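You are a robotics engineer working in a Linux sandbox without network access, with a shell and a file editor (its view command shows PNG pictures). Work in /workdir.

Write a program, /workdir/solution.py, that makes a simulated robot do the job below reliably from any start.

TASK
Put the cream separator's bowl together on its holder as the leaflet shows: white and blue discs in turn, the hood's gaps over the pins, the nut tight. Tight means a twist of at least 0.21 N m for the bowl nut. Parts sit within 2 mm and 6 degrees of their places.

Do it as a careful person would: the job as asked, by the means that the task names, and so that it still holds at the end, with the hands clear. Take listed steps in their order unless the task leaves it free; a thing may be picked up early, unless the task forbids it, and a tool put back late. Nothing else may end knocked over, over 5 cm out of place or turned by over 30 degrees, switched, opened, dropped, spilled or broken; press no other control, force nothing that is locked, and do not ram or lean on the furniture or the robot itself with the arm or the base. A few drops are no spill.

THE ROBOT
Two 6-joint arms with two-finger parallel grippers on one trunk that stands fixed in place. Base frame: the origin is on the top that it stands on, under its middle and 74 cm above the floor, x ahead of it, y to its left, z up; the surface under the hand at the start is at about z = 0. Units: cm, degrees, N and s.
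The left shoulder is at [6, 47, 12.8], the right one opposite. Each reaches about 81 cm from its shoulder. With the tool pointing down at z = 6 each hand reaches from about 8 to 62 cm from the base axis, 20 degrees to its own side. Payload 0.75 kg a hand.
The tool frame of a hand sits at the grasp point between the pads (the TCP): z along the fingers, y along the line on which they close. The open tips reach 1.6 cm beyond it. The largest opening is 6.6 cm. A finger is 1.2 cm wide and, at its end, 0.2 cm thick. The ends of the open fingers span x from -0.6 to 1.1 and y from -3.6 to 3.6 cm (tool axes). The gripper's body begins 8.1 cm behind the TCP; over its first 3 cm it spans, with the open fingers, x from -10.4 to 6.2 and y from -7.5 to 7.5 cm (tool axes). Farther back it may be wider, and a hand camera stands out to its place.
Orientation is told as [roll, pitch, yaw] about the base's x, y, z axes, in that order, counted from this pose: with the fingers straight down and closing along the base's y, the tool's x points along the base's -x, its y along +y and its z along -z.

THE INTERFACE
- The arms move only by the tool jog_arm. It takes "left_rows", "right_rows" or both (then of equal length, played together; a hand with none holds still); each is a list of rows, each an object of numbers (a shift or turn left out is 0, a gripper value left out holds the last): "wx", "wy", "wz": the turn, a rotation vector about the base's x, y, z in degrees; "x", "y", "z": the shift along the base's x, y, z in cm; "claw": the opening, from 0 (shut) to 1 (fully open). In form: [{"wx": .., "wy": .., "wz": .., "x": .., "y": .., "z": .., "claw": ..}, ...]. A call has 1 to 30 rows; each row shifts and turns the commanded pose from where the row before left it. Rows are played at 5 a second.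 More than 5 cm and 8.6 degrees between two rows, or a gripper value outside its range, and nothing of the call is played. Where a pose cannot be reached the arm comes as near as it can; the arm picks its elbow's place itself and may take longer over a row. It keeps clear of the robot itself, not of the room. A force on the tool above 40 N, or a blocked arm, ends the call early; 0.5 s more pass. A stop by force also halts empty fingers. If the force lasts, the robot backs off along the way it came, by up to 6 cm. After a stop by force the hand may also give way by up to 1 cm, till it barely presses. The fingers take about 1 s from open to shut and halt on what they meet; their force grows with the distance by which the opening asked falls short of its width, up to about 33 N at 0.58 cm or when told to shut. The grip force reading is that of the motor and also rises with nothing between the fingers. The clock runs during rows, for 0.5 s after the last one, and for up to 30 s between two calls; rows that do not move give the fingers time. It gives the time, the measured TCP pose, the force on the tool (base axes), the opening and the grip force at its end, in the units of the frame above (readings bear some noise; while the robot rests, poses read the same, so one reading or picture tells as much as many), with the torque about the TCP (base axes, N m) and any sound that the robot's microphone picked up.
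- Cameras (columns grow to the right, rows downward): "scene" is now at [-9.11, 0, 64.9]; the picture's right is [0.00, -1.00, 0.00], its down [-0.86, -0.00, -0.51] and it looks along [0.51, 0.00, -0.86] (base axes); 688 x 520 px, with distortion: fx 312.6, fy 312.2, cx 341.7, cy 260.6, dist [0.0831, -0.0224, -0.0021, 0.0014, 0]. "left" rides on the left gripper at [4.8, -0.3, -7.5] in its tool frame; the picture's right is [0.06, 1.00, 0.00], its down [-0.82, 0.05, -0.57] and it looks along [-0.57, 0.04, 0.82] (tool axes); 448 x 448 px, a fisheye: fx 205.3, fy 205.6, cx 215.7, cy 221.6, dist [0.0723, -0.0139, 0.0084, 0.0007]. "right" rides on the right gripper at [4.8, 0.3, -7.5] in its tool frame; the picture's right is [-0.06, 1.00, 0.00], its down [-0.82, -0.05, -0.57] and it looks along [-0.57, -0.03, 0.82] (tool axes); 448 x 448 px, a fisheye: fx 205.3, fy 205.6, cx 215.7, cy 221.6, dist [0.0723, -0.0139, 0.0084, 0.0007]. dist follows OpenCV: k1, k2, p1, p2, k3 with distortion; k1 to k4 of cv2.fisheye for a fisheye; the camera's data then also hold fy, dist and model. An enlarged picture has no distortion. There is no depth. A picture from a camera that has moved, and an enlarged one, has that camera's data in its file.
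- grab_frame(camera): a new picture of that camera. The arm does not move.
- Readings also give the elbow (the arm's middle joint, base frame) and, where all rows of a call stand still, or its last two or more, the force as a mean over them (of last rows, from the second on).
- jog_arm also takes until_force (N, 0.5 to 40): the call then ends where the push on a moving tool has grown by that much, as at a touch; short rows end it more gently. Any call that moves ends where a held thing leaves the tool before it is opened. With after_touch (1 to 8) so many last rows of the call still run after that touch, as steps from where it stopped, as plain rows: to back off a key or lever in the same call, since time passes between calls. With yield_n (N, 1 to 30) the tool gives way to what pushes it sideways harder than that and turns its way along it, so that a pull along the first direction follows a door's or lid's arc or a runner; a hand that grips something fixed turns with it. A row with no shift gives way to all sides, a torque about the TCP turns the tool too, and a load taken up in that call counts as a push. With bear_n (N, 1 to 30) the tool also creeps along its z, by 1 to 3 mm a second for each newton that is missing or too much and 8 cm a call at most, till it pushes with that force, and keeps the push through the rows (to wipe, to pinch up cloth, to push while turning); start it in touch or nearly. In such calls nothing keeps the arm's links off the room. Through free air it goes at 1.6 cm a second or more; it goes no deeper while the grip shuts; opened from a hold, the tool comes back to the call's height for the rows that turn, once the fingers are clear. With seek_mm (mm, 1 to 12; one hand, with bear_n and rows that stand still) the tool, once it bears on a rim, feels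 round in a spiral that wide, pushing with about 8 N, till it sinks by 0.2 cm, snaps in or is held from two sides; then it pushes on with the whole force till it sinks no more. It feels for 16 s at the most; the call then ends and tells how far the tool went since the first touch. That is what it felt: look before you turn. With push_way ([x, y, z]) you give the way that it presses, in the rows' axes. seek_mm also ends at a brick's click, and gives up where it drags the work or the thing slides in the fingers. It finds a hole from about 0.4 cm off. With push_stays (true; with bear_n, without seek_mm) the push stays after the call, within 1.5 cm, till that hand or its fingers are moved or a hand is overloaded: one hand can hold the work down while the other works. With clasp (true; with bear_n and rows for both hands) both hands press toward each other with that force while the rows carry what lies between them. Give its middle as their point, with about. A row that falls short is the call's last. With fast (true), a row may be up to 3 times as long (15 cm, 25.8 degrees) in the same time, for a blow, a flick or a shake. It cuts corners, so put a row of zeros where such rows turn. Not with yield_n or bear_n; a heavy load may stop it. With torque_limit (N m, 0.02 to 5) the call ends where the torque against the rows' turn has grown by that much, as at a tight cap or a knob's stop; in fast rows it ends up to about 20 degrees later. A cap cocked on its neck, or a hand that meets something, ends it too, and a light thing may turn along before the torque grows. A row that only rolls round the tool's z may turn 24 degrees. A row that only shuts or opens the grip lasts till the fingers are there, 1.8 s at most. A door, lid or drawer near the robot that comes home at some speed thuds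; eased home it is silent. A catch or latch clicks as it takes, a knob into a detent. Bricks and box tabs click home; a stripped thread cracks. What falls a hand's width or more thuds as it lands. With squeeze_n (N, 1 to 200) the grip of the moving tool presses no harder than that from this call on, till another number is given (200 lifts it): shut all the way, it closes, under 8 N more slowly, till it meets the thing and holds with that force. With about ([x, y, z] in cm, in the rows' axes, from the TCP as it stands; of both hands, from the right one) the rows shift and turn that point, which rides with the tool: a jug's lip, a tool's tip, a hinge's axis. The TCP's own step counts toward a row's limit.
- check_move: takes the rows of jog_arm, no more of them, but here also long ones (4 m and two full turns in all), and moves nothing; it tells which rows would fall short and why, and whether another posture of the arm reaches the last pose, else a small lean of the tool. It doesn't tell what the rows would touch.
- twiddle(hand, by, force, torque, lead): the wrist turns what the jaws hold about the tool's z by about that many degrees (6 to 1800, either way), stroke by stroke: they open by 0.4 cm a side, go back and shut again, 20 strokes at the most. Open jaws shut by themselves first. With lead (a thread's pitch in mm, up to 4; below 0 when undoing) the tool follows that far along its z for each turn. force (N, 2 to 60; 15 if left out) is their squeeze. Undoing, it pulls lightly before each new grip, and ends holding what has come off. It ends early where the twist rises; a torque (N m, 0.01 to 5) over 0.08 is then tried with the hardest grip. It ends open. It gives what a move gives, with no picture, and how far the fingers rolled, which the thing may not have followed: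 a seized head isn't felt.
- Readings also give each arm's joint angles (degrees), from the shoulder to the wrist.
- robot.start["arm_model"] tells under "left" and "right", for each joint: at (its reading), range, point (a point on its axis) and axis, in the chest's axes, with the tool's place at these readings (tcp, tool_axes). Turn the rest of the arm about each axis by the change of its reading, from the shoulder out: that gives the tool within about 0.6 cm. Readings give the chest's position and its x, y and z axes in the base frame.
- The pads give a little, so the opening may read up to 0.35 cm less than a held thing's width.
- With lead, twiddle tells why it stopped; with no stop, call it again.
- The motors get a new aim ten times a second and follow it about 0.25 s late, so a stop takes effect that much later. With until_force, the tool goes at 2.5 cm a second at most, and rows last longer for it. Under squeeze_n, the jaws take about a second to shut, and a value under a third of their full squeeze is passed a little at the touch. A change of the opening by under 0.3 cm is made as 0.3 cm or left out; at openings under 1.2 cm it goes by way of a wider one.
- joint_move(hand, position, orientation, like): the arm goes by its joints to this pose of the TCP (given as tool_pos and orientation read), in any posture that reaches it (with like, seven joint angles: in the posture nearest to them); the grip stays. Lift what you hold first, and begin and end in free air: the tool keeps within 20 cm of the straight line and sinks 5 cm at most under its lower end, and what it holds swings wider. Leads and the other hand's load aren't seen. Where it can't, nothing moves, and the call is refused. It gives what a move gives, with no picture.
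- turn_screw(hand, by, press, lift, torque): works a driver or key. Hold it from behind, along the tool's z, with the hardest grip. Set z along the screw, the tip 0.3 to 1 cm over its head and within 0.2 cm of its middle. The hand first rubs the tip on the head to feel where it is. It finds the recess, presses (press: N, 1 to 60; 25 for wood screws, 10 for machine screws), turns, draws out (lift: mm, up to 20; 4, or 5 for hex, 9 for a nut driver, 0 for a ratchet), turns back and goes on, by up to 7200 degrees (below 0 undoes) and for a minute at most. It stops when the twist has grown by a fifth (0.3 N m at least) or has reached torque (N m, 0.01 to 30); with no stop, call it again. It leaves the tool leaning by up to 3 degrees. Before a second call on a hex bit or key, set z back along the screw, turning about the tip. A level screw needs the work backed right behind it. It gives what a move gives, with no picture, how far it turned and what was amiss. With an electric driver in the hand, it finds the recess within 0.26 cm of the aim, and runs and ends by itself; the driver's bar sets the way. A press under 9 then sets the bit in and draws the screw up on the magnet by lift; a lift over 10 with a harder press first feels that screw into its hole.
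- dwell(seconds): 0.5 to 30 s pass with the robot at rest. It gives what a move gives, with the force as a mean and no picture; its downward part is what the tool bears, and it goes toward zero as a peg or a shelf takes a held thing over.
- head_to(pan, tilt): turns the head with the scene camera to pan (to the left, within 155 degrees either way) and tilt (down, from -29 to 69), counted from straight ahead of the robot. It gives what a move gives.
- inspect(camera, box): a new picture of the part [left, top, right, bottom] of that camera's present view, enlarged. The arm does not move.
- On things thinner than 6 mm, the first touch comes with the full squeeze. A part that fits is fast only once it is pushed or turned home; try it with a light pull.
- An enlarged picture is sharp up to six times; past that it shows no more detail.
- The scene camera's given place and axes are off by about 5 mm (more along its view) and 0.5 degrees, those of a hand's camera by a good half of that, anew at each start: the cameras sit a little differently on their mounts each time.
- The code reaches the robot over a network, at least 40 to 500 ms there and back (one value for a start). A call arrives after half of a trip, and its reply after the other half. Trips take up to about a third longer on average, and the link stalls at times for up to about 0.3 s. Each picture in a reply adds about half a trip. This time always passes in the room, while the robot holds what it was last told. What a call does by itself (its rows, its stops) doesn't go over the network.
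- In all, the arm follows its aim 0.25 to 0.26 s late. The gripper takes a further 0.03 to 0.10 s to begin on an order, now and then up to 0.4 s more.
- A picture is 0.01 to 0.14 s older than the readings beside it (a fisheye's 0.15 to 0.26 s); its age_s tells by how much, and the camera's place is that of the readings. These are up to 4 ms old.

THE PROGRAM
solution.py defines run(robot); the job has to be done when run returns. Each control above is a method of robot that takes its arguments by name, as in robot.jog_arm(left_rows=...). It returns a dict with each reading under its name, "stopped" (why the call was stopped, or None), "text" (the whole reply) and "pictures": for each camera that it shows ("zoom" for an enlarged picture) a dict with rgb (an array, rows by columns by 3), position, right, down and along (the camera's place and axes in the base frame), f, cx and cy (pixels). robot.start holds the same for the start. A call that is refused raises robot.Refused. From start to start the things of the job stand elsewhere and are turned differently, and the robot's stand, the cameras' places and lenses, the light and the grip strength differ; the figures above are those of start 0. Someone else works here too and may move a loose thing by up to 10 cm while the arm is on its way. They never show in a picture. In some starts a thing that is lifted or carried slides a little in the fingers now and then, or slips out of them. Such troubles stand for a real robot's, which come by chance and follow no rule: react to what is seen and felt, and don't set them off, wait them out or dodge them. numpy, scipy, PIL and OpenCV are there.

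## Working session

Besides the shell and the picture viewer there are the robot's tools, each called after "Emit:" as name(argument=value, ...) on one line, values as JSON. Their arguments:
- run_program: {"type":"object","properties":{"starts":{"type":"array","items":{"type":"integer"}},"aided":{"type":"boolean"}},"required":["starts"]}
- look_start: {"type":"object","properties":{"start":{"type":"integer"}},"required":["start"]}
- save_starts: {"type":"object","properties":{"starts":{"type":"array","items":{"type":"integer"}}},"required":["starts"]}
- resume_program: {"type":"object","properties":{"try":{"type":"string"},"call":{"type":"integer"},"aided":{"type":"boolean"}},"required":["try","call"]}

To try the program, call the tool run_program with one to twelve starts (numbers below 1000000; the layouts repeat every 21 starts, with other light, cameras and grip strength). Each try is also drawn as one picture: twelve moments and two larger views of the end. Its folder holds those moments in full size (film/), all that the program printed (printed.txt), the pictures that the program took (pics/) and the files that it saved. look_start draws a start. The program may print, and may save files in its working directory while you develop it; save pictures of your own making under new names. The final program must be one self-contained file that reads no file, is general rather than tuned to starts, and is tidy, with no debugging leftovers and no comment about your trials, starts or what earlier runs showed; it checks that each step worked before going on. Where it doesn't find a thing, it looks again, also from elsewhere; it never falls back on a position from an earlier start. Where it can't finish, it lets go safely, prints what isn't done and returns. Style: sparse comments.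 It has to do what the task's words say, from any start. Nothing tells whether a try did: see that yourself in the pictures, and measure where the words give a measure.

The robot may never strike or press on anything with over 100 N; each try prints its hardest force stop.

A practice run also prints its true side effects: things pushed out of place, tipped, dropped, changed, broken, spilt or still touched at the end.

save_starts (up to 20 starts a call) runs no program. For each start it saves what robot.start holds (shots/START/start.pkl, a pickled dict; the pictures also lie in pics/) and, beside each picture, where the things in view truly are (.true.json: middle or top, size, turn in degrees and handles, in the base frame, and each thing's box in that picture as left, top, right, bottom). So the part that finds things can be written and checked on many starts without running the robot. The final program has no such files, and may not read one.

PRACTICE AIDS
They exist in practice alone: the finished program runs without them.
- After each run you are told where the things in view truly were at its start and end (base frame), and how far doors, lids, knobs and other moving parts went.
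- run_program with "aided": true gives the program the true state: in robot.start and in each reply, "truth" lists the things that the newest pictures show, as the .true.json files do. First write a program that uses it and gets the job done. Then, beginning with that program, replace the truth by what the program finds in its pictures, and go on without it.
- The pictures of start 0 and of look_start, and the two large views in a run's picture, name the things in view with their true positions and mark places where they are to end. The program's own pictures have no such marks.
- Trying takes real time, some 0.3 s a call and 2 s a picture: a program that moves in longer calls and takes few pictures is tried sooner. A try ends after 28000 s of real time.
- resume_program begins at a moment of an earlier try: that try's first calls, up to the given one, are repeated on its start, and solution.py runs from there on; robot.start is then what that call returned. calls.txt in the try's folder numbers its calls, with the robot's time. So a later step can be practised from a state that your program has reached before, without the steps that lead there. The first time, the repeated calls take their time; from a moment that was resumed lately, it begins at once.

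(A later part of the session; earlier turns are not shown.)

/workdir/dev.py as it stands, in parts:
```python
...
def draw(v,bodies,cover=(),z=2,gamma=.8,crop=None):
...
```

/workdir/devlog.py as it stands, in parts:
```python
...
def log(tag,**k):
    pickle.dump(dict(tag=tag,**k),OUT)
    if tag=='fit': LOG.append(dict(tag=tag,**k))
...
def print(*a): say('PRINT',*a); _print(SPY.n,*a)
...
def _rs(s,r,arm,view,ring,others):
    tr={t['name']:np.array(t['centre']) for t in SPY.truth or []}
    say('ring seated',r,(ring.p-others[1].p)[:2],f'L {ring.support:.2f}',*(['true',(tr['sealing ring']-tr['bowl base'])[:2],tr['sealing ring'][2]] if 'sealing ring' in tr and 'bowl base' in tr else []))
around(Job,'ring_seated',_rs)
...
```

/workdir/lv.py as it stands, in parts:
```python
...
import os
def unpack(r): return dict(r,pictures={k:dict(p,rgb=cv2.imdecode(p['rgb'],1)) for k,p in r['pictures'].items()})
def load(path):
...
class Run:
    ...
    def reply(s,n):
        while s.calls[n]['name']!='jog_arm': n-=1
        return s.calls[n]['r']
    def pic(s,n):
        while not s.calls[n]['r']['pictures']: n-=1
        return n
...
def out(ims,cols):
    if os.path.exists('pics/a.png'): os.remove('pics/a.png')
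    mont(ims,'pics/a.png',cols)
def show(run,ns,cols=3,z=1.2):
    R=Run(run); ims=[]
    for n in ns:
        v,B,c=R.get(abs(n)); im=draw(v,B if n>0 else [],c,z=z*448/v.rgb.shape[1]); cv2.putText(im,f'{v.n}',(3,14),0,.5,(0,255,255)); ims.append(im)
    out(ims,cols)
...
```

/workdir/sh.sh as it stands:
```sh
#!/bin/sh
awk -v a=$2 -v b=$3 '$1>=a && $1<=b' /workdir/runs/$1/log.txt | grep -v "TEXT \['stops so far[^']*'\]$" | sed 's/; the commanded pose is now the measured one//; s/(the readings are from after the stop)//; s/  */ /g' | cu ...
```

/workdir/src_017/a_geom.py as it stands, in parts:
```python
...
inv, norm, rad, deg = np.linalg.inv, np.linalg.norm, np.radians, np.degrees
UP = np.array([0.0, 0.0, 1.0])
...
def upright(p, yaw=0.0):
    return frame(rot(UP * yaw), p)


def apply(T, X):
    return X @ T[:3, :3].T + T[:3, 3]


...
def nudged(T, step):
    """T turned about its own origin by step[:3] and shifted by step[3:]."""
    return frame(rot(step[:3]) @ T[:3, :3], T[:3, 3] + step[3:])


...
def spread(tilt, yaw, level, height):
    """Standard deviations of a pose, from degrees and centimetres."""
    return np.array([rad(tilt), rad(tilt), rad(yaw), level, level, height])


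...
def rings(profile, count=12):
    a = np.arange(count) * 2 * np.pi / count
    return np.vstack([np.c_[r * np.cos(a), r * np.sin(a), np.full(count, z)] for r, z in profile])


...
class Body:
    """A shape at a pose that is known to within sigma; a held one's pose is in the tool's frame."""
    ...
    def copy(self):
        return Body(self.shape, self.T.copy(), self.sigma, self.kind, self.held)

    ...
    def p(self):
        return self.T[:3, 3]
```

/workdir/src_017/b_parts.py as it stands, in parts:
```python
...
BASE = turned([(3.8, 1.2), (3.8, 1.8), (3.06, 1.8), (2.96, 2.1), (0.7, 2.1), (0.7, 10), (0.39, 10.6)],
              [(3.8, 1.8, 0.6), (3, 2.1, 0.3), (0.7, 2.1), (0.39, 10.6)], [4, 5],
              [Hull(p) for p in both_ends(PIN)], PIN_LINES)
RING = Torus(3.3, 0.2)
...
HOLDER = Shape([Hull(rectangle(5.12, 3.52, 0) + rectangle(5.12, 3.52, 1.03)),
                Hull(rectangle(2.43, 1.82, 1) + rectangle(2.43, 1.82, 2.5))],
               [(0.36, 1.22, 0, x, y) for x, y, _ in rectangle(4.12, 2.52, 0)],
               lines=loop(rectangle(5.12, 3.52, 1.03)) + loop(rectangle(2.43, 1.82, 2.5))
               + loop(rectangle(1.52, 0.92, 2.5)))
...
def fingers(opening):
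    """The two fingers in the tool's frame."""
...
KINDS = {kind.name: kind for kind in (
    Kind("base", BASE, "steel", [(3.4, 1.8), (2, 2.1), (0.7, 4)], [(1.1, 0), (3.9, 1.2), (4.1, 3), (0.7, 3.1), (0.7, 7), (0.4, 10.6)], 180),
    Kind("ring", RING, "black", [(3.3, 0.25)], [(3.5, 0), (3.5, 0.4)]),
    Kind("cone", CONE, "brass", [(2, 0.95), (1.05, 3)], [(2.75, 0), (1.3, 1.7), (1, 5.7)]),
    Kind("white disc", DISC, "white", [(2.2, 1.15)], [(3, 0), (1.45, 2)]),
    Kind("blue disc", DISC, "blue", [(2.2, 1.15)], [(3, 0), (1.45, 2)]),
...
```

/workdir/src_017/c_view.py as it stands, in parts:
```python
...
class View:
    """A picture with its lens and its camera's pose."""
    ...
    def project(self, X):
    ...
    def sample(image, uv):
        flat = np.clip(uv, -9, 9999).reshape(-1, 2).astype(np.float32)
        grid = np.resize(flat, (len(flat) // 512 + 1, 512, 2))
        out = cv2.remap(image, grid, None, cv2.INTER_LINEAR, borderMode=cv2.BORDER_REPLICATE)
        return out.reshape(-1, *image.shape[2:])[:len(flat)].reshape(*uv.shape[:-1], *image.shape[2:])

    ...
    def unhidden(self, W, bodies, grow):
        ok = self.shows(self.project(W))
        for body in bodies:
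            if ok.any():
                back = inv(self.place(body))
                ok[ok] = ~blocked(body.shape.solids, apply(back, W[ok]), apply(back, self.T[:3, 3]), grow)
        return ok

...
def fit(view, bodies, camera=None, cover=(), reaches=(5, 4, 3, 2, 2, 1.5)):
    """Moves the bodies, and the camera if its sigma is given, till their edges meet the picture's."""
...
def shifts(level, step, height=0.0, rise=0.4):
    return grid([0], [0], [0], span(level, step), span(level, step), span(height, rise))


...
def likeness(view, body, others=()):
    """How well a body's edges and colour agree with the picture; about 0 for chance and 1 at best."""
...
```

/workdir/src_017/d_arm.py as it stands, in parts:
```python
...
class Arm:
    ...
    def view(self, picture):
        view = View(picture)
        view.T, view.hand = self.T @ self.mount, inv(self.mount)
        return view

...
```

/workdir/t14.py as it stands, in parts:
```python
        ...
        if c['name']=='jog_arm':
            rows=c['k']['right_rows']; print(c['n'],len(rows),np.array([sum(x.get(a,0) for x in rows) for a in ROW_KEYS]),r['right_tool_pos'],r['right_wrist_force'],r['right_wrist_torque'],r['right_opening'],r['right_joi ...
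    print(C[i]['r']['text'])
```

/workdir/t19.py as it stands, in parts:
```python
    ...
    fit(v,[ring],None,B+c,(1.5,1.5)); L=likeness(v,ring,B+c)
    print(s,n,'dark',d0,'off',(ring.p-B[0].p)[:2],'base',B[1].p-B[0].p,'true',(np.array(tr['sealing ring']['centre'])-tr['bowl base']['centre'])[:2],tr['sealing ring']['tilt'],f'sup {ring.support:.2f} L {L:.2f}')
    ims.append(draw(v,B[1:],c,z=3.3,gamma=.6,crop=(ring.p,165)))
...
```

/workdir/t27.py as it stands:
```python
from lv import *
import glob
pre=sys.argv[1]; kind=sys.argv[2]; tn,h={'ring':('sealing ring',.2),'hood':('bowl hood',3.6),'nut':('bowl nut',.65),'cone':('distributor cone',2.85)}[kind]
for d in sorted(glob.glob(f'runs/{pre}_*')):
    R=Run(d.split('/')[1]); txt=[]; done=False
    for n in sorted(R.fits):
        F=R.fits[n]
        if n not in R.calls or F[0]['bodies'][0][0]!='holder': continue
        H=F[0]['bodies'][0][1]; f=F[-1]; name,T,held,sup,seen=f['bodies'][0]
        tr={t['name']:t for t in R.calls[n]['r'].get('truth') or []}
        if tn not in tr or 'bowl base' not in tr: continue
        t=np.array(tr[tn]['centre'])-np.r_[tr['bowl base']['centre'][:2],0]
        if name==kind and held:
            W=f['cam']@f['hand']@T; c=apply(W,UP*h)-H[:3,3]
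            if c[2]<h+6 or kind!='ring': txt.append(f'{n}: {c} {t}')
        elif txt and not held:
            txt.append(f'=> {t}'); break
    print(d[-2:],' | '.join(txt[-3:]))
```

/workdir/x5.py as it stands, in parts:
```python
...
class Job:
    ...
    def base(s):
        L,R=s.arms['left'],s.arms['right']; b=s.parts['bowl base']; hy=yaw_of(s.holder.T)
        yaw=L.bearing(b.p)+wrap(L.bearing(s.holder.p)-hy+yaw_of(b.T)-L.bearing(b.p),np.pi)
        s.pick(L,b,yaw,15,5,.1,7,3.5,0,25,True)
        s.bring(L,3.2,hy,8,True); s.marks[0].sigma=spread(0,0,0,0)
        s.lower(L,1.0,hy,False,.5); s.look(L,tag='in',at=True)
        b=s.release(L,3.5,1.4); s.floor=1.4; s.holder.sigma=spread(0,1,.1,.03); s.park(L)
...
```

```bash
cd /workdir && export OMP_NUM_THREADS=1 && cat rp.py; cat t21.py; python3 t27.py 016 ring
```

```text
# offline replay: python3 rp.py SRC RUN LAST ; prints the arm's tracking
import sys,glob,pickle,os
src,runname,last=sys.argv[1],sys.argv[2],int(sys.argv[3]); first=int(sys.argv[4]) if len(sys.argv)>4 else 0
os.makedirs('/tmp/rp',exist_ok=True); os.chdir('/tmp/rp')
for f in sorted(glob.glob(f'/workdir/{src}/[a-f]_*.py'))+['/workdir/devlog.py']: exec(compile(open(f).read(),f,'exec'))
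REPLAY=(runname,last)
class Stop(BaseException): pass
class Rb:
    start={}
    class Refused(Exception): pass
    def __getattr__(s,n):
        def g(**k): raise Stop
        return g
_f=Arm.follow
def follow(s,way,free=True,opening=None):
    c,aim,lead=s.commands_for(way); q0=s.q.copy()
    try: _f(s,way,free,opening)
    finally:
        if SPY.n>=first: _print(SPY.n,s.side[0],len(way),'d',aim-q0,'miss',aim-s.q,'lead',lead.round(1),'sag',s.sag,'fr',s.friction, 'err',gap(way[-1],s.T)[3:])
Arm.follow=follow
np.set_printoptions(precision=2,suppress=True,linewidth=300,floatmode='fixed',sign='+')
try: run(Rb())
except Stop: pass
from lv import *
import glob,re
for d in sorted(glob.glob('runs/016_*')):
    run=d.split('/')[1]; R=Run(run); T=open(d+'/log.txt').read().split('\n'); o=[]
    for i,l in enumerate(T):
        m=re.match(r'(\d+) \d+s lowered to ([\d.]+)',l)
        if not m: continue
        n=int(m[1]); j=n
        while R.calls[j]['name']!='jog_arm': j-=1
        side=[k for k in R.calls[j]['k'] if 'rows' in k][0][:-5]
        p1=np.array(R.calls[j]['r'][side+'_tool_pos']); p0=np.array(R.reply(j-1)[side+'_tool_pos'])
        rows=R.calls[j]['k'][side+'_rows']; dc=np.array([[r.get(k,0) for k in 'xyz'] for r in rows]).sum(0)
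        u=unit((p0-(6,47 if side=='left' else -47,0))*(1,1,0)); w=np.cross(UP,u)
        name=re.search(r'held (\w+)',T[i-1]); name=name[1] if name else '?'
        o.append(f"{n}:{name[:4]}{side[0]} {(p1-p0)@u:+.2f},{(p1-p0)@w:+.2f}({dc@u:+.2f})")
    print(run,' | '.join(o))
21 77: [-0.02  0.07  4.97] [0.  0.  5.1] | 79: [0.04 0.15 3.52] [0.  0.1 3.8] | => [0.  0.1 3.4]
23 73: [0.04 0.06 4.9 ] [0.  0.1 5. ] | 75: [-0.06  0.16  3.9 ] [-0.1  0.2  4. ] | => [-0.2  0.1  3.5]
24 92: [ 0.03 -0.04  4.84] [ 0.  -0.1  5. ] | 94: [-0.03  0.06  3.73] [-0.1  0.   3.9] | => [-0.1  0.   3.4]
25 91: [0.08 0.18 5.04] [0.  0.2 5.1] | 95: [-0.01  0.12  3.69] [-0.1  0.2  3.8] | => [-0.1  0.   3.4]
28 89: [-0.06 -0.05  4.95] [0.  0.  5.1] | 91: [0.01 0.03 3.8 ] [0.1 0.1 3.9] | => [0.  0.1 3.4]
30 86: [-0.01 -0.06  4.94] [ 0.  -0.1  5.1] | 88: [0.03 0.02 3.71] [0.  0.  3.9] | => [-0.1  0.   3.4]
31 117: [-0.03  0.04  4.87] [-0.1  0.   5. ] | 119: [-0.06  0.14  3.47] [-0.2  0.   3.8] | => [-0.1  0.   3.4]
32 194: [-0.07  0.05  4.95] [-0.1  0.1  5.1] | 196: [-0.14 -0.06  3.82] [-0.1 -0.1  4. ] | => [-0.2 -0.1  3.6]
36 93: [0.05 0.02 4.84] [ 0.  -0.1  5. ] | 95: [-0.1  -0.01  3.33] [-0.1  0.   3.5] | => [-0.1  0.   3.4]
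37 189: [-0.07  0.04  4.91] [-0.1  0.1  5. ] | 191: [ 0.04 -0.04  3.82] [0.  0.  3.9] | => [ 0.1 -0.1  3.4]
38 100: [ 0.03 -0.03  4.94] [-0.1  0.   5. ] | 102: [0.03 0.03 3.6 ] [-0.2  0.   4. ] | => [ 0.  -0.1  3.4]
39 81: [0.01 0.01 4.95] [0.  0.  5.2] | 83: [0.02 0.04 3.75] [0. 0. 4.] | => [-0.1  0.   3.4]
```

```bash
cd /workdir && export OMP_NUM_THREADS=1 && for a in "25 93 87" "56 88 83" "38 98 93" "57 110 105"; do set -- $a; echo == $1; python3 rp.py src_017 017_start$1 $2 $3 | grep -v "^end" | sed 's/ fr \[[^]]*\]//; s/ sag \[[^]]*\]//'; done
```

```text
== 25
88 r 2 d [-0.16 -0.81 +1.35 -0.02 -1.35 -0.18] miss [-0.02 -0.37 +0.76 +0.01 -0.40 -0.16] lead [-1.00 -1.00 +1.00 -1.00 -1.00 -1.00] err [-0.09 -0.21 -0.07]
89 r 2 d [-0.02 -0.37 +0.76 +0.01 -0.40 -0.16] miss [-0.01 -0.03 -0.08 +0.01 +0.10 -0.14] lead [-1.00 -1.00 +1.00 -0.10 -1.00 -1.00] err [+0.01 +0.01 +0.06]
91 r 3 d [-0.22 +0.21 +0.44 +0.50 -0.72 -0.42] miss [-0.17 -0.27 +0.00 +0.18 +0.01 -0.26] lead [-1.00 +1.00 +1.00 +1.00 -1.00 -1.00] err [+0.09 -0.01 +0.22]
92 r 3 d [-0.25 +0.29 +0.50 +0.19 -1.05 -0.37] miss [-0.22 -0.10 +0.12 +0.08 -0.39 -0.20] lead [-1.00 +1.00 +1.00 +1.00 -1.00 -1.00] err [+0.17 +0.00 +0.02]
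== 56
83 r 2 d [+0.04 +0.12 -0.38 +0.12 +0.27 -0.11] miss [+0.08 +0.18 -0.13 +0.01 +0.06 -0.03] lead [+0.90 +1.00 -1.00 +1.00 +1.00 -1.00] err [-0.05 +0.06 -0.08]
84 r 2 d [+0.08 +0.18 -0.13 +0.01 +0.06 -0.03] miss [+0.07 +0.16 -0.06 +0.01 +0.01 -0.04] lead [+1.00 +1.00 -1.00 +1.00 +1.00 -1.00] err [-0.05 +0.04 -0.10]
86 r 3 d [+0.00 +0.55 +0.11 +0.15 -0.30 -0.08] miss [-0.03 -0.38 +0.25 -0.14 -0.52 +0.09] lead [+1.00 +1.00 +1.00 +1.00 -1.00 -1.00] err [+0.11 +0.05 +0.19]
87 r 3 d [-0.11 +0.28 +0.60 -0.11 -1.53 -0.03] miss [+0.12 -0.16 +0.55 -0.05 -0.55 +0.41] lead [-1.00 +1.00 +1.00 -1.00 -1.00 -1.00] err [-0.12 -0.05 -0.13]
== 38
93 r 2 d [-0.17 -0.09 +0.28 +0.17 -0.37 -0.20] miss [-0.16 -0.06 +0.27 +0.15 -0.39 -0.08] lead [-1.00 -1.00 +1.00 +1.00 -1.00 -1.00] err [+0.09 -0.03 -0.08]
94 r 2 d [-0.16 -0.06 +0.27 +0.15 -0.39 -0.08] miss [-0.03 -0.11 +0.25 +0.12 -0.22 +0.06] lead [-1.00 -1.00 +1.00 +1.00 -1.00 -1.00] err [-0.02 -0.03 -0.02]
96 r 3 d [-0.03 +0.45 +0.01 +0.08 -0.05 -0.07] miss [+0.02 -0.09 -0.18 -0.13 +0.36 -0.01] lead [-1.00 +1.00 +1.00 +1.00 -1.00 -1.00] err [+0.01 -0.03 +0.16]
97 r 3 d [-0.00 +0.36 +0.47 -0.11 -0.73 -0.05] miss [+0.17 +0.10 -0.64 -0.13 +0.74 -0.05] lead [-1.00 +1.00 +1.00 -1.00 -1.00 -1.00] err [-0.08 +0.11 +0.22]
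== 57
106 r 2 d [+0.03 +0.04 -0.06 -0.22 +0.51 +0.09] miss [+0.05 +0.03 -0.07 -0.17 -0.08 -0.06] lead [+0.90 +1.00 -0.80 -1.00 +1.00 +1.00] err [+0.03 +0.05 +0.02]
108 r 3 d [+0.23 +0.40 +0.18 -0.66 -0.60 +0.45] miss [+0.13 -0.07 +0.05 -0.09 -0.19 +0.12] lead [+1.00 +1.00 +1.00 -1.00 -1.00 +1.00] err [-0.07 +0.09 +0.06]
109 r 3 d [+0.22 +0.41 +0.54 -0.12 -1.17 +0.24] miss [+0.15 +0.05 -0.13 -0.07 -0.14 +0.08] lead [+1.00 +1.00 +1.00 -1.00 -1.00 +1.00] err [-0.08 +0.14 +0.03]
```

```bash
cd /workdir && export OMP_NUM_THREADS=1 && ./sh.sh 017_start44 505 590 190 | grep -v TEXT | sed 's/seen [0-9]* //' ; python3 t27.py 017 hood;  python3 t27.py 016 hood
```

```text
507 794s watch#506 sup 0.86 jump 0.2 [-0.11 -0.1 -0.02] | held hood s0.79 L0.74 [24.92 -6.02 13.05] y89 t1.5 true [26.3, -5.3, 17.0] err [-1.37 -0.63 -0.35] y-90 t1
510 797s watch#510 sup 0.82 jump 0.2 [-0.08 -0.1 -0.01] | held hood s0.80 L0.72 [25.37 -5.71 12.43] y89 t0.3 true [26.7, -5.1, 16.5] err [-1.35 -0.62 -0.47] y-90 t1
516 807s watch#516 sup 0.82 jump 0.0 [-0.02 -0. 0.03] | held hood s0.85 L0.77 [25.25 -5.6 5.91] y89 t0.3 true [26.6, -4.9, 9.8] err [-1.36 -0.71 -0.29] y-90 t1
516 807s lowered to 5.80 0: 5.91 [-0.9, 0.2, 1.3]
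518 807s watch#517 sup 0.80 jump 0.0 [-0.02 -0.02 0.03] | held hood s0.81 L0.77 [25.22 -5.57 5.9 ] y89 t0.2 true [26.6, -4.9, 9.8] err [-1.39 -0.68 -0.3 ] y-90 t1
522 813s watch#522 sup 0.77 jump 0.0 [-0.02 -0.03 0.02] | held hood s0.85 L0.77 [25.27 -5.8 5.85] y89 t0.1 true [26.7, -5.0, 9.7] err [-1.44 -0.8 -0.25] y-91 t1
527 820s watch#527 sup 0.70 jump 0.0 [ 0.03 -0.01 0.04] | held hood s0.90 L0.77 [25.2 -5.34 3.97] y89 t1.4 true [26.6, -4.6, 7.8] err [-1.41 -0.83 -0.23] y-90 t3
527 820s lowered to 3.10 (0, 0, 0): 3.97 [-1.9, -0.8, 10.1]
529 822s claw 5.5 5.52 0.1
531 824s watch#531 sup 0.73 jump 0.2 [-0. 0.11 0.12]
532 824s seat 13 hood s0.00 L0.00 [25.59 -6.37 11.62] y62 t2.4 true [26.5, -4.8, 7.7] err [-0.76 -1.53 7.52] y-90 t4 sup 0.24 lastL 0.18
532 824s PRINT Setback: the hood is not in its seat
534 831s claw 5.5 5.52 0.1
535 831s grip hood right twist -5 lean 20
538 834s sight 2.5 hood s0.89 L0.73 [25.18 -5.11 3.97] y90 t4.8 true [26.5, -4.8, 7.7] err [-1.36 -0.61 -0.14] y-90 t4
539 834s grip hood right twist -5 lean 20
545 844s sight 0.8 hood s0.81 L0.78 [25.09 -5.24 3.94] y90 t4.5 true [26.5, -4.8, 7.7] err [-1.43 -0.72 -0.17] y-90 t4
549 850s claw 0.0 3.66 26.0
552 851s picked 3.66 ('hood s0.78 L0.78 [24.99 -5.46 6.71] y90 t4.5 true [26.4, -5.1, 10.5] err [-1.39 -0.65 -0.2 ] y-90 t4', array([2.45, 0.05, 7.36]))
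555 855s watch#554 sup 0.79 jump 0.1 [-0.23 -0.29 0.11] | held hood s0.80 L0.80 [25.03 -6.19 13.4 ] y89 t0.2 true [26.6, -5.4, 17.2] err [-1.56 -0.8 -0.2 ] y-91 t1
559 860s watch#559 sup 0.49 jump 0.1 [-0.03 0.06 0.02] | held hood s0.82 L0.81 [25.43 -5.49 12.28] y89 t0.2 true [26.7, -5.0, 16.2] err [-1.26 -0.48 -0.32] y-91 t1
561 862s watch#561 sup 0.48 jump 0.2 [-0.1 0.06 -0. ] | held hood s0.84 L0.81 [25.12 -5.77 12.44] y89 t0.2 true [26.5, -5.3, 16.3] err [-1.37 -0.46 -0.26] y-91 t1
567 872s watch#567 sup 0.82 jump 0.1 [ 0. -0.09 -0.02] | held hood s0.82 L0.80 [25.3 -5.89 5.83] y89 t0.1 true [26.7, -5.1, 9.7] err [-1.41 -0.79 -0.27] y-91 t1
567 872s lowered to 5.80 0: 5.83 [0.0, 1.1, 0.9]
569 872s watch#568 sup 0.88 jump 0.1 [-0. -0.1 -0.02] | held hood s0.78 L0.80 [25.29 -5.87 5.86] y89 t0.3 true [26.7, -5.2, 9.6] err [-1.43 -0.68 -0.14] y-91 t1
572 876s watch#572 sup 0.78 jump 0.1 [-0.03 -0.09 -0.02] | held hood s0.80 L0.79 [25.15 -5.72 5.75] y89 t0.2 true [26.5, -5.0, 9.6] err [-1.34 -0.71 -0.25] y-91 t1
577 883s watch#577 sup 0.56 jump 0.1 [ 0.05 -0.06 0.01] | held hood s0.85 L0.78 [25.25 -5.74 3.46] y89 t0.0 true [26.6, -5.0, 7.2] err [-1.35 -0.74 -0.14] y-91 t1
577 883s lowered to 3.10 (0, 0, 0): 3.46 [-2.5, -2.8, 5.4]
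579 886s claw 5.5 5.54 0.1
581 888s watch#581 sup 0.68 jump 0.1 [-0.02 -0.17 0.03]
582 888s seat 14 hood s0.00 L0.00 [25.28 -5.72 3.41] y89 t0.9 true [26.6, -5.0, 7.2] err [-1.36 -0.75 -0.19] y-91 t0 sup 0.90 lastL 0.77
583 888s grip nut right twist 38 lean 20
587 898s sight 2.5 nut s0.98 L0.90 [ 41.1 -42.17 -0.36] y14 t0.7 true [42.8, -42.6, 0.7] err [-1.7 0.43 -0.41] y74 t0
588 898s grip nut right twist 36 lean 20
25 491: [-0.03  0.04  9.36] [0.1 0.  9.4] | 496: [-0.04  0.12  7.19] [0.  0.1 7.3] | => [-0.1  0.   7.2]
32 576: [-0.02  0.05  9.46] [0.2 0.1 9.5] | 582: [-0.03  0.09  7.11] [ 0.1 -0.1  7.2] | => [ 0.1 -0.1  7.2]
37 
38 
42 468: [-0.08 -0.01  9.35] [-0.1  0.   9.3] | 473: [-0.07  0.1   7.26] [-0.1 -0.1  7.2] | => [-0.1  0.   7.2]
44 522: [ 0.05 -0.06  9.45] [ 0.2 -0.1  9.7] | 527: [-0.02  0.31  7.57] [0.1 0.3 7.8] | => [0.  0.2 7.7]
45 
49 
51 568: [ 0.07 -0.1   9.29] [ 0.2 -0.1  9.3] | 574: [-0.    0.05  7.27] [-0.1  0.   7.2] | => [0.  0.  7.2]
52 
56 
57 
21 
23 423: [ 0.06 -0.04  9.51] [ 0.2 -0.1  9.7] | 425: [-0.05  0.16  7.11] [0.  0.1 7.2] | => [0.  0.  7.2]
24 452: [-0.02  0.05  9.4 ] [ 0.  -0.1  9.6] | 454: [0.22 0.14 7.06] [0.1 0.  7.2] | => [0.  0.  7.2]
25 
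28 
30 
31 487: [0.03 0.03 9.29] [0.  0.2 9.6] | 489: [-0.14  0.07  7.29] [0.  0.1 7.2] | => [0.  0.1 7.2]
32 
36 432: [0.04 0.02 9.58] [0.  0.  9.6] | 434: [0.01 0.12 7.16] [0.  0.1 7.2] | => [0.  0.  7.2]
37 
38 613: [-0.   -0.09  9.39] [ 0.  -0.1  9.7] | 615: [0.14 0.28 7.52] [0.1 0.2 7.9] | => [0.  0.1 7.7]
39 400: [ 0.1  -0.    9.44] [0.2 0.  9.6] | 403: [0.06 0.05 6.64] [0.  0.  7.2] | => [0.  0.  7.2]
```

```bash
cd /workdir && export OMP_NUM_THREADS=1 && python3 rp.py src_017 017_start44 527 511 | grep -v "^end" | sed 's/ fr \[[^]]*\]//'; python3 - <<'EOF'
from lv import *
R=Run('017_start44')
for n in range(519,530):
    c=R.calls[n]
    if c['name']=='jog_arm': print(n,c['r']['right_tool_pos'],c['r']['right_orientation'],c['r']['right_wrist_force'],c['r']['right_wrist_torque'])
show('017_start44',[522,-527,-531],3,1.2)
EOF
```

```text
295 Setback: the blue disc has left the fingers
511 r 6 d [-0.04 +1.23 +5.79 +1.13 -6.57 -2.13] miss [-0.01 +0.12 +0.09 +0.11 -0.16 -0.23] lead [-1.00 +1.00 +1.00 +1.00 -1.00 -1.00] sag [+0.26 +0.09 -0.55 -0.13 +0.19 +0.44] err [-0.00 +0.03 -0.12]
512 r 4 d [+0.01 +0.47 +1.00 +0.28 -1.39 -0.54] miss [+0.03 +0.20 -0.01 +0.03 -0.07 -0.19] lead [-0.30 +1.00 +1.00 +1.00 -1.00 -1.00] sag [+0.26 +0.09 -0.55 -0.13 +0.19 +0.44] err [-0.01 +0.05 -0.14]
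513 r 4 d [+0.06 +0.56 +0.89 +0.21 -1.30 -0.52] miss [+0.02 +0.13 +0.04 +0.07 -0.01 -0.08] lead [+1.00 +1.00 +1.00 +1.00 -1.00 -1.00] sag [+0.26 +0.09 -0.55 -0.13 +0.19 +0.44] err [-0.03 +0.01 -0.12]
514 r 4 d [+0.02 +0.44 +1.01 +0.27 -1.26 -0.45] miss [-0.08 +0.21 -0.04 +0.08 -0.01 -0.14] lead [+1.00 +1.00 +1.00 +1.00 -1.00 -1.00] sag [+0.26 +0.09 -0.55 -0.13 +0.19 +0.44] err [+0.05 +0.01 -0.14]
515 r 4 d [-0.17 +0.65 +0.76 +0.31 -1.19 -0.60] miss [-0.16 +0.16 -0.11 +0.08 +0.14 +0.05] lead [-1.00 +1.00 +1.00 +1.00 -1.00 -1.00] sag [+0.26 +0.09 -0.55 -0.13 +0.19 +0.44] err [+0.10 -0.03 -0.06]
519 r 2 d [-0.10 -0.14 +0.37 -0.00 -0.13 +0.22] miss [+0.01 -0.08 +0.07 -0.46 -0.10 +0.27] lead [-1.00 -1.00 +1.00 +1.00 -1.00 +1.00] sag [+0.26 +0.05 -0.52 -0.32 +0.15 +0.56] err [+0.10 -0.07 +0.01]
520 r 2 d [+0.01 -0.08 +0.07 -0.46 -0.10 +0.27] miss [-0.02 +0.02 -0.05 +0.46 -0.02 -0.45] lead [-0.10 -1.00 +1.00 -1.00 -1.00 +1.00] sag [+0.26 +0.06 -0.54 -0.12 +0.14 +0.36] err [-0.08 +0.09 +0.04]
521 r 2 d [-0.02 +0.02 -0.05 +0.46 -0.02 -0.45] miss [+0.02 +0.02 +0.07 +0.04 -0.07 -0.22] lead [-1.00 -0.50 -0.40 +1.00 -1.00 -1.00] sag [+0.27 +0.07 -0.53 -0.10 +0.11 +0.26] err [-0.02 +0.00 -0.05]
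523 r 3 d [-0.01 +0.57 +0.50 +0.40 -0.83 -0.76] miss [-0.01 +0.14 -0.15 +0.08 +0.26 +0.23] lead [-1.00 +1.00 +1.00 +1.00 -1.00 -1.00] sag [+0.27 +0.07 -0.53 -0.10 +0.11 +0.26] err [-0.03 +0.01 -0.04]
524 r 3 d [+0.02 +0.57 +0.67 +0.31 -0.96 -0.13] miss [+0.03 +0.05 -0.05 -0.29 +0.07 +0.51] lead [+0.40 +1.00 +1.00 +1.00 -1.00 -1.00] sag [+0.27 +0.07 -0.53 -0.10 +0.11 +0.26] err [+0.04 -0.03 -0.04]
525 r 3 d [-0.06 +0.52 +0.73 -0.01 -1.11 +0.01] miss [-0.09 +0.33 -0.13 -0.33 +0.26 +0.16] lead [-1.00 +1.00 +1.00 -1.00 -1.00 +1.00] sag [+0.27 +0.07 -0.53 -0.10 +0.11 +0.26] err [+0.11 -0.10 -0.23]
526 r 4 d [-0.21 +0.80 +0.65 -0.03 -0.92 -0.40] miss [-0.15 +0.76 +0.36 -0.61 -0.16 +0.36] lead [-1.00 +1.00 +1.00 -1.00 -1.00 -1.00] sag [+0.27 +0.07 -0.53 -0.10 +0.11 +0.26] err [+0.17 -0.29 -0.83]
519 [26.58, -5.32, 13.87] [0.6, -22.4, 96.4] [5.9, 8.8, 0.4] [-0.13, 0.05, 0.02]
520 [26.75, -5.49, 13.82] [0.1, -21.9, 96.2] [4.6, 5.2, -2.4] [0.09, -0.03, 0.02]
521 [26.7, -5.4, 13.92] [0.3, -22.2, 96.2] [-0.9, 0.7, -4.0] [-0.13, 0.1, -0.03]
523 [26.71, -5.33, 13.3] [0.1, -22.3, 96.8] [0.2, 1.9, 2.0] [-0.17, 0.05, -0.01]
524 [26.63, -5.27, 12.59] [0.4, -22.4, 96.8] [0.8, 0.8, 1.4] [-0.09, 0.05, -0.04]
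525 [26.63, -5.23, 12.07] [0.3, -22.7, 96.5] [0.2, 2.3, 3.6] [-0.1, 0.07, -0.04]
526 [26.65, -5.09, 11.98] [0.1, -23.3, 96.8] [-1.9, -0.8, 10.1] [-0.09, 0.1, 0.02]
528 [26.66, -5.08, 11.99] [0.1, -23.3, 96.8] [1.0, -0.1, -2.3] [0.0, -0.1, 0.02]
529 [26.65, -5.06, 12.01] [0.1, -23.3, 96.8] [1.2, 0.2, -1.8] [-0.06, -0.04, 0.03]
```

View /workdir/pics/a.png

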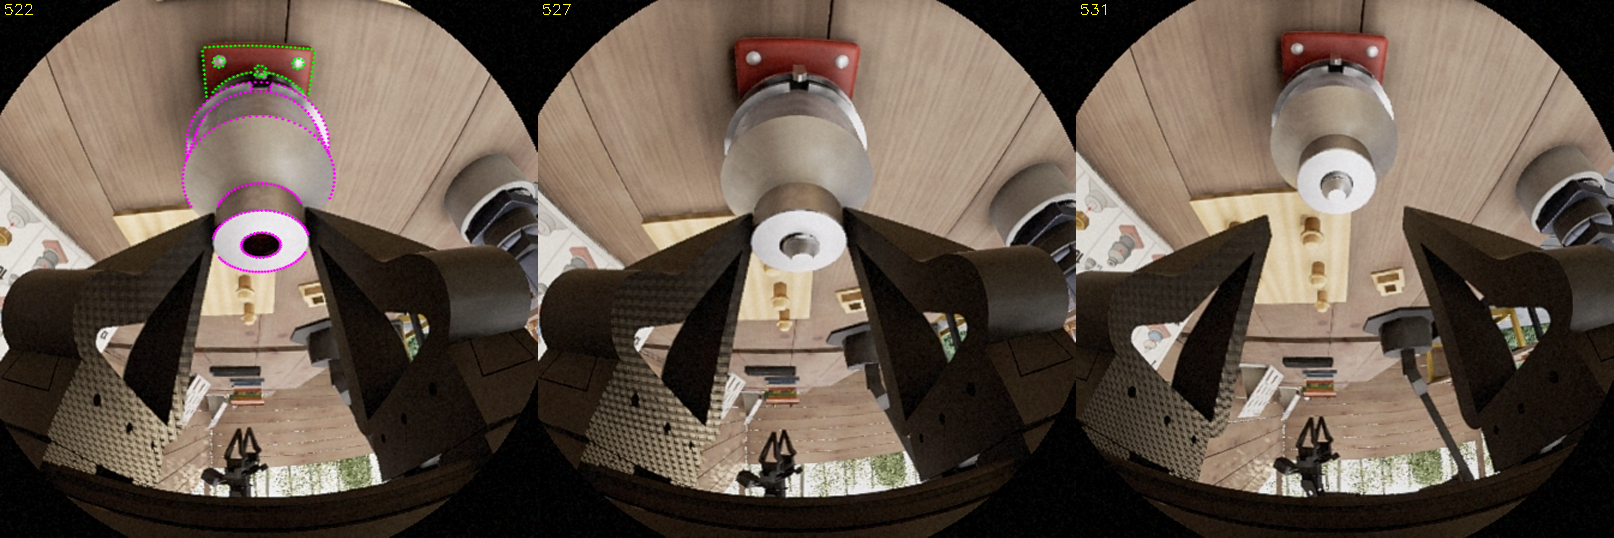

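```bash
cd /workdir && export OMP_NUM_THREADS=1 && cat > t28.py <<'EOF'
from lv import *
import glob,re
ims=[]
def ring_scan(view,ring,others,half,step):
    outer,inner=(apply(ring.T,rings([(r,.2)],48)) for r in (3.62,3.38))
    ok=view.unhidden(outer+UP*.2,others,.3)
    st=shifts(half,step)
    t=[view.sample(view.tone,view.project(P[ok]+st[:,None,3:])).mean(2) for P in (outer,inner)]
    sc=np.minimum(t[0]-t[1],4).mean(1)
    ring.T=nudged(ring.T,st[sc.argmax()]); return sc.max()
for d in sorted(glob.glob('runs/017_*')):
    R=Run(d.split('/')[1])
    for n in [int(l.split()[0]) for l in open(d+'/log.txt') if 'ring seated' in l][:2]:
        n=R.pic(n); F=R.fits[n]; r=unpack(R.calls[n]['r']); v=View(r['pictures']['zoom']); v.T=F[0]['cam'].copy(); v.hand=F[0]['hand']
        tr={t['name']:t for t in r['truth']}
        W=R.fits[R.pic(n-1)][-1]['bodies']; assert W[0][0]=='holder'
        holder=Body(HOLDER,W[0][1]); base=Body(BASE,W[1][1].copy(),spread(0,1,.15,0),KINDS['base']); c=[Body(fingers(R.reply(n)['right_opening'])[0],np.eye(4),held=True)]
        ring=Body(RING,upright((*holder.p[:2],3.2)),spread(0,0,.2,0),KINDS['ring'])
        fit(v,[holder,base],spread(.2,.2,.12,.2),c,(10,8,6,4,3,2))
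        s=ring_scan(v,ring,[base]+c,2.4,.1); s2=ring_scan(v,ring,[base]+c,.12,.02); d0=(ring.p-base.p)[:2]
        fit(v,[ring],None,[base]+c,(3,2)); L=likeness(v,ring,[base]+c)
        print(d[-2:],n,f'{s:.1f} {s2:.1f}','scan',d0,f'{norm(d0):.2f}','fit',(ring.p-base.p)[:2],'base',(base.p-holder.p)[:2],f'{base.support:.2f}','true',(np.array(tr['sealing ring']['centre'])-tr['bowl base']['centre'])[:2],tr['sealing ring']['centre'][2],tr['sealing ring']['tilt'],f'sup {ring.support:.2f} L {L:.2f}')
        if d[-2:] in ('25','38','45','57','56'): ims.append(draw(v,[holder,base,ring],c,z=1.15,gamma=.6))
out(ims[:6],3)
EOF
python3 t28.py; ./sh.sh 017_start45 78 104 200 | grep -v TEXT
```

```text
25 98 3.5 4.0 scan [-0.17 -0.03] 0.17 fit [-0.18 -0.05] base [-0.03  0.01] 0.69 true [-0.2 -0.1] 3.6 2 sup 0.34 L 0.51
82 144s watch#82 seen 418 sup 0.62 jump 0.0 [0.03 0.02 0.01] | held ring s0.86 L0.90 [26.7 5.1 4.87] y59 t0.3 true [26.5, 5.1, 5.0] err [ 0.2 -0. 0.07] y-58 t1
87 150s watch#87 seen 419 sup 0.57 jump 0.1 [ 0.05 0.05 -0.01] | held ring s0.75 L0.86 [26.74 4.87 4.43] y59 t0.2 true [26.5, 4.8, 4.5] err [0.24 0.07 0.13] y-58 t1
92 155s watch#92 seen 419 sup 0.62 jump 0.1 [0.05 0.03 0. ] | held ring s0.80 L0.87 [26.76 4.93 4.56] y59 t0.7 true [26.6, 4.9, 4.6] err [0.16 0.03 0.16] y-58 t1
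97 160s watch#97 seen 428 sup 0.61 jump 0.1 [0.07 0.06 0.02] | held ring s0.80 L0.87 [26.68 4.74 4.45] y59 t0.7 true [26.8, 5.0, 3.6] err [-0.12 -0.26 1.04] y-58 t3
97 160s PRINT Setback: the ring has left the fingers
101 164s claw 4.4 4.39 0.0
103 166s watch#103 seen 295 sup 0.62 jump 0.1 [ 0.04 0.07 -0.07]
104 166s ring seated False [ 0.3 -0.08] L 0.41 true [0.3 0. ] 3.6
104 166s seat 1 ring s0.00 L0.00 [26.39 4. 11.71] y59 t14.1 true [26.8, 5.0, 3.6] err [-0.46 -0.99 8.31] y-58 t3 sup 0.27 lastL 0.11
104 166s PRINT Setback: the ring is not in its seatTraceback (most recent call last):
  File "/workdir/t28.py", line 16, in <module>
    W=R.fits[R.pic(n-1)][-1]['bodies']; assert W[0][0]=='holder'
                                               ^^^^^^^^^^^^^^^^^
AssertionError
```

View /workdir/pics/a.png

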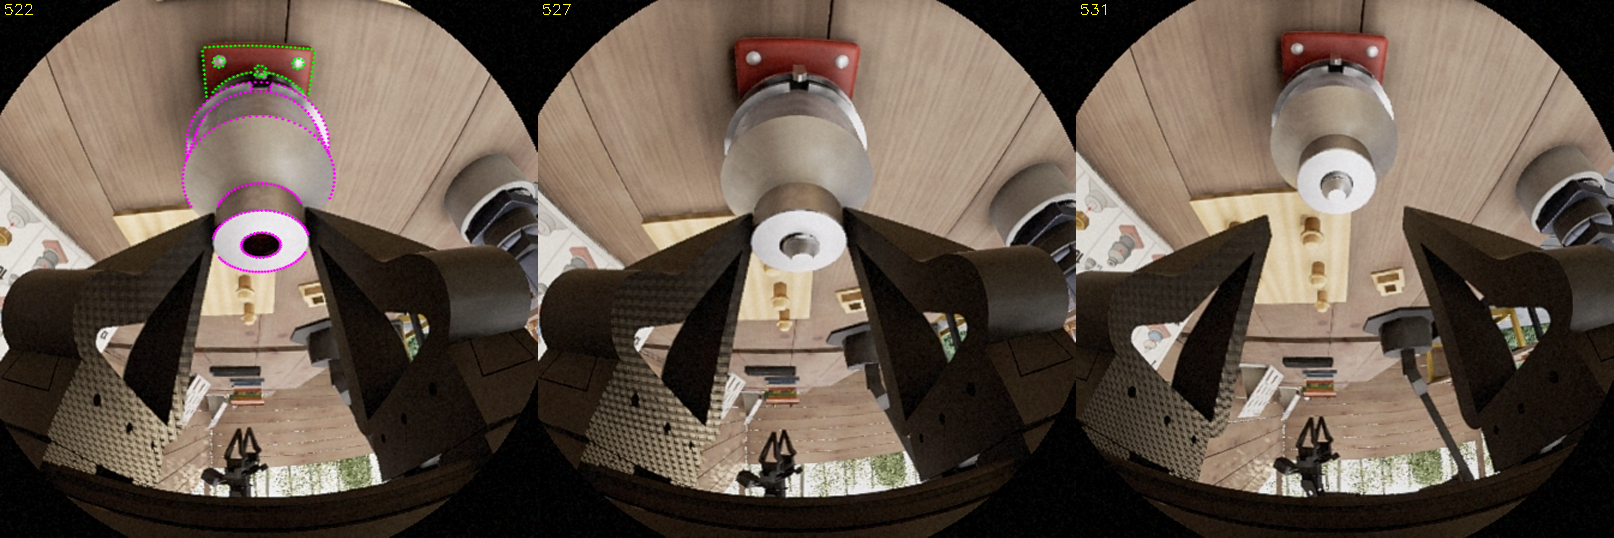

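```bash
cd /workdir && export OMP_NUM_THREADS=1 && sed -i "s/W=R.fits\[R.pic(n-1)\]\[-1\]\['bodies'\]; assert W\[0\]\[0\]=='holder'/W=[f for f in R.fits[R.pic(n-1)] if f['bodies'][0][0]=='holder'][-1]['bodies']/" t28.py && python3 t28.py; python3 rp.py src_017 017_start45 97 76 | grep -v "^end" | sed 's/ fr \[[^]]*\]//'
```

```text
25 98 3.5 4.0 scan [-0.17 -0.03] 0.17 fit [-0.18 -0.05] base [-0.03  0.01] 0.69 true [-0.2 -0.1] 3.6 2 sup 0.34 L 0.51
32 146 4.0 4.0 scan [-0.02  0.02] 0.03 fit [-0.01  0.01] base [ 0.08 -0.02] 0.68 true [0.  0.1] 3.4 0 sup 0.50 L 0.84
32 164 4.0 4.0 scan [-0.05  0.05] 0.07 fit [-0.02  0.04] base [ 0.03 -0.05] 0.62 true [0.  0.1] 3.4 0 sup 0.50 L 0.85
37 196 4.0 4.0 scan [-0.02 -0.08] 0.08 fit [-0.01 -0.07] base [0.02 0.04] 0.73 true [0. 0.] 3.4 0 sup 0.72 L 0.87
37 212 4.0 4.0 scan [-0.07 -0.05] 0.09 fit [-0.06 -0.02] base [-0.03  0.01] 0.43 true [ 0.  -0.1] 3.4 0 sup 0.64 L 0.84
38 103 3.6 3.7 scan [ 0.12 -0.  ] 0.12 fit [0.11 0.01] base [-0.04  0.12] 0.63 true [ 0.2 -0.1] 3.4 0 sup 0.54 L 0.87
38 242 4.0 4.0 scan [ 0.09 -0.08] 0.12 fit [ 0.12 -0.08] base [-0.01  0.04] 0.62 true [0.1 0. ] 3.4 0 sup 0.46 L 0.92
42 100 4.0 4.0 scan [-0.12 -0.05] 0.13 fit [-0.12 -0.04] base [ 0.04 -0.03] 0.67 true [-0.1  0. ] 3.4 0 sup 0.56 L 0.82
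44 116 4.0 4.0 scan [-0.14 -0.03] 0.15 fit [-0.16 -0.01] base [0.08 0.03] 0.76 true [-0.1  0. ] 3.4 0 sup 0.58 L 0.80
45 104 3.2 3.3 scan [0.36 0.12] 0.38 fit [0.39 0.11] base [0.04 0.  ] 0.63 true [0.3 0. ] 3.6 3 sup 0.49 L 0.64
45 361 4.0 4.0 scan [-0.04  0.  ] 0.04 fit [-0.02  0.03] base [-0.02 -0.04] 0.63 true [0. 0.] 3.4 0 sup 0.63 L 0.86
49 116 4.0 4.0 scan [-0.08  0.08] 0.11 fit [-0.08  0.11] base [-0.    0.04] 0.75 true [-0.1  0.1] 3.4 0 sup 0.58 L 0.77
51 108 4.0 4.0 scan [-0.09 -0.08] 0.12 fit [-0.08 -0.08] base [0.03 0.08] 0.72 true [-0.1  0. ] 3.4 0 sup 0.60 L 0.88
52 108 3.8 3.8 scan [0.05 0.07] 0.09 fit [0.02 0.07] base [0.07 0.13] 0.67 true [0.1 0. ] 3.4 0 sup 0.29 L 0.87
52 160 3.5 3.7 scan [0.07 0.08] 0.10 fit [0.03 0.06] base [0.09 0.  ] 0.72 true [0.1 0. ] 3.4 0 sup 0.59 L 0.80
56 93 3.1 3.4 scan [ 0.18 -0.  ] 0.18 fit [ 0.19 -0.02] base [-0.    0.08] 0.71 true [0.2 0. ] 3.5 2 sup 0.45 L 0.74
56 114 4.0 4.0 scan [-0.01 -0.09] 0.09 fit [ 0.01 -0.1 ] base [0.03 0.01] 0.74 true [ 0.  -0.1] 3.4 0 sup 0.64 L 0.88
57 115 3.8 4.0 scan [-0.03 -0.1 ] 0.11 fit [-0.03 -0.08] base [0.01 0.02] 0.76 true [-0.1 -0.1] 3.4 0 sup 0.67 L 0.90
78 r 2 d [-0.19 -0.54 +0.53 +0.78 -0.67 -0.41] miss [-0.19 -0.21 +0.17 +0.02 +0.26 -0.16] lead [-1.00 -1.00 +1.00 +1.00 -1.00 -1.00] sag [-0.03 +0.50 -0.48 +0.08 +0.20 -0.05] err [+0.12 -0.20 +0.09]
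79 r 2 d [-0.19 -0.21 +0.17 +0.02 +0.26 -0.16] miss [+0.06 -0.06 -0.14 -0.27 +0.03 +0.31] lead [-1.00 -1.00 +1.00 +1.00 +1.00 -1.00] sag [+0.00 +0.47 -0.54 -0.04 +0.21 +0.09] err [+0.05 +0.05 +0.14]
80 r 2 d [+0.06 -0.06 -0.14 -0.27 +0.03 +0.31] miss [+0.05 +0.01 +0.49 +0.07 -0.37 +0.08] lead [+1.00 -1.00 -1.00 -1.00 +1.00 +1.00] sag [+0.03 +0.47 -0.32 -0.01 +0.05 +0.12] err [-0.11 -0.06 -0.27]
81 r 2 d [+0.05 +0.01 +0.49 +0.07 -0.37 +0.08] miss [-0.03 -0.04 +0.33 +0.00 -0.16 -0.08] lead [+1.00 -0.90 +1.00 +1.00 -1.00 +1.00] sag [+0.01 +0.46 -0.17 -0.00 -0.02 +0.09] err [-0.01 -0.09 -0.14]
83 r 2 d [+0.06 -0.07 +0.45 -0.31 -0.40 +0.14] miss [+0.03 +0.01 +0.37 -0.09 -0.40 +0.03] lead [+1.00 -1.00 +1.00 -1.00 -1.00 +1.00] sag [+0.02 +0.46 -0.01 -0.04 -0.20 +0.10] err [-0.01 -0.03 -0.19]
84 r 2 d [+0.03 +0.01 +0.37 -0.09 -0.40 +0.03] miss [+0.03 +0.03 -0.22 -0.08 +0.37 +0.00] lead [+1.00 -0.80 +1.00 -1.00 -1.00 +1.00] sag [+0.04 +0.47 -0.11 -0.08 -0.04 +0.10] err [-0.01 -0.03 +0.08]
85 r 2 d [+0.03 +0.03 -0.22 -0.08 +0.37 +0.00] miss [-0.02 +0.02 +0.17 +0.14 -0.11 -0.12] lead [+1.00 -0.30 -1.00 -1.00 +1.00 +1.00] sag [+0.03 +0.47 -0.03 -0.02 -0.09 +0.05] err [-0.04 -0.03 -0.11]
86 r 2 d [-0.02 +0.02 +0.17 +0.14 -0.11 -0.12] miss [-0.02 +0.14 -0.66 +0.20 +0.30 +0.15] lead [+0.10 +0.10 +1.00 +1.00 -1.00 -1.00] sag [+0.03 +0.48 -0.49 +0.07 +0.05 +0.12] err [+0.02 +0.19 +0.22]
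88 r 2 d [+0.02 +0.32 -1.11 +0.15 +0.94 -0.02] miss [-0.03 -0.29 +0.23 +0.06 +0.10 -0.10] lead [+0.80 +1.00 -1.00 +1.00 +1.00 -1.00] sag [+0.02 +0.35 -0.39 +0.10 +0.09 +0.07] err [-0.03 -0.10 +0.15]
89 r 2 d [-0.03 -0.29 +0.23 +0.06 +0.10 -0.10] miss [-0.04 +0.01 +0.14 -0.16 -0.20 -0.02] lead [-0.70 -1.00 +1.00 +1.00 +1.00 -1.00] sag [+0.00 +0.36 -0.33 +0.03 +0.00 +0.06] err [+0.08 -0.03 -0.08]
90 r 2 d [-0.04 +0.01 +0.14 -0.16 -0.20 -0.02] miss [+0.12 +0.11 +0.04 -0.21 +0.10 +0.24] lead [-1.00 -0.80 +1.00 -1.00 -1.00 -1.00] sag [+0.06 +0.40 -0.31 -0.07 +0.05 +0.17] err [-0.07 -0.04 -0.13]
91 r 2 d [+0.12 +0.11 +0.04 -0.21 +0.10 +0.24] miss [-0.10 -0.21 +0.05 +0.47 -0.09 -0.13] lead [+1.00 +1.00 +1.00 -1.00 +1.00 +1.00] sag [+0.01 +0.30 -0.29 +0.14 +0.01 +0.11] err [-0.03 +0.05 +0.18]
93 r 2 d [-0.15 -0.32 +0.37 +0.59 -0.55 -0.32] miss [-0.04 -0.11 +0.30 -0.08 -0.39 +0.03] lead [-1.00 -1.00 +1.00 +1.00 -1.00 -1.00] sag [-0.01 +0.25 -0.16 +0.11 -0.17 +0.13] err [+0.07 -0.01 -0.04]
94 r 2 d [-0.04 -0.11 +0.30 -0.08 -0.39 +0.03] miss [-0.03 -0.05 +0.21 -0.08 -0.17 +0.03] lead [-1.00 -1.00 +1.00 -1.00 -1.00 +1.00] sag [-0.02 +0.23 -0.06 +0.07 -0.24 +0.14] err [+0.04 -0.05 -0.06]
95 r 2 d [-0.03 -0.05 +0.21 -0.08 -0.17 +0.03] miss [-0.02 +0.03 +0.01 -0.08 +0.05 +0.04] lead [-1.00 -1.00 +1.00 -1.00 -1.00 +1.00] sag [-0.03 +0.25 -0.06 +0.04 -0.22 +0.16] err [+0.03 -0.04 -0.04]
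96 r 2 d [-0.02 +0.03 +0.01 -0.08 +0.05 +0.04] miss [+0.05 +0.02 -0.49 +0.03 -0.23 +0.08] lead [-1.00 -0.40 +1.00 -1.00 +1.00 +1.00] sag [-0.01 +0.25 -0.27 +0.05 -0.32 +0.20] err [+0.06 +0.30 +0.27]
97 Setback: the ring has left the fingers
```

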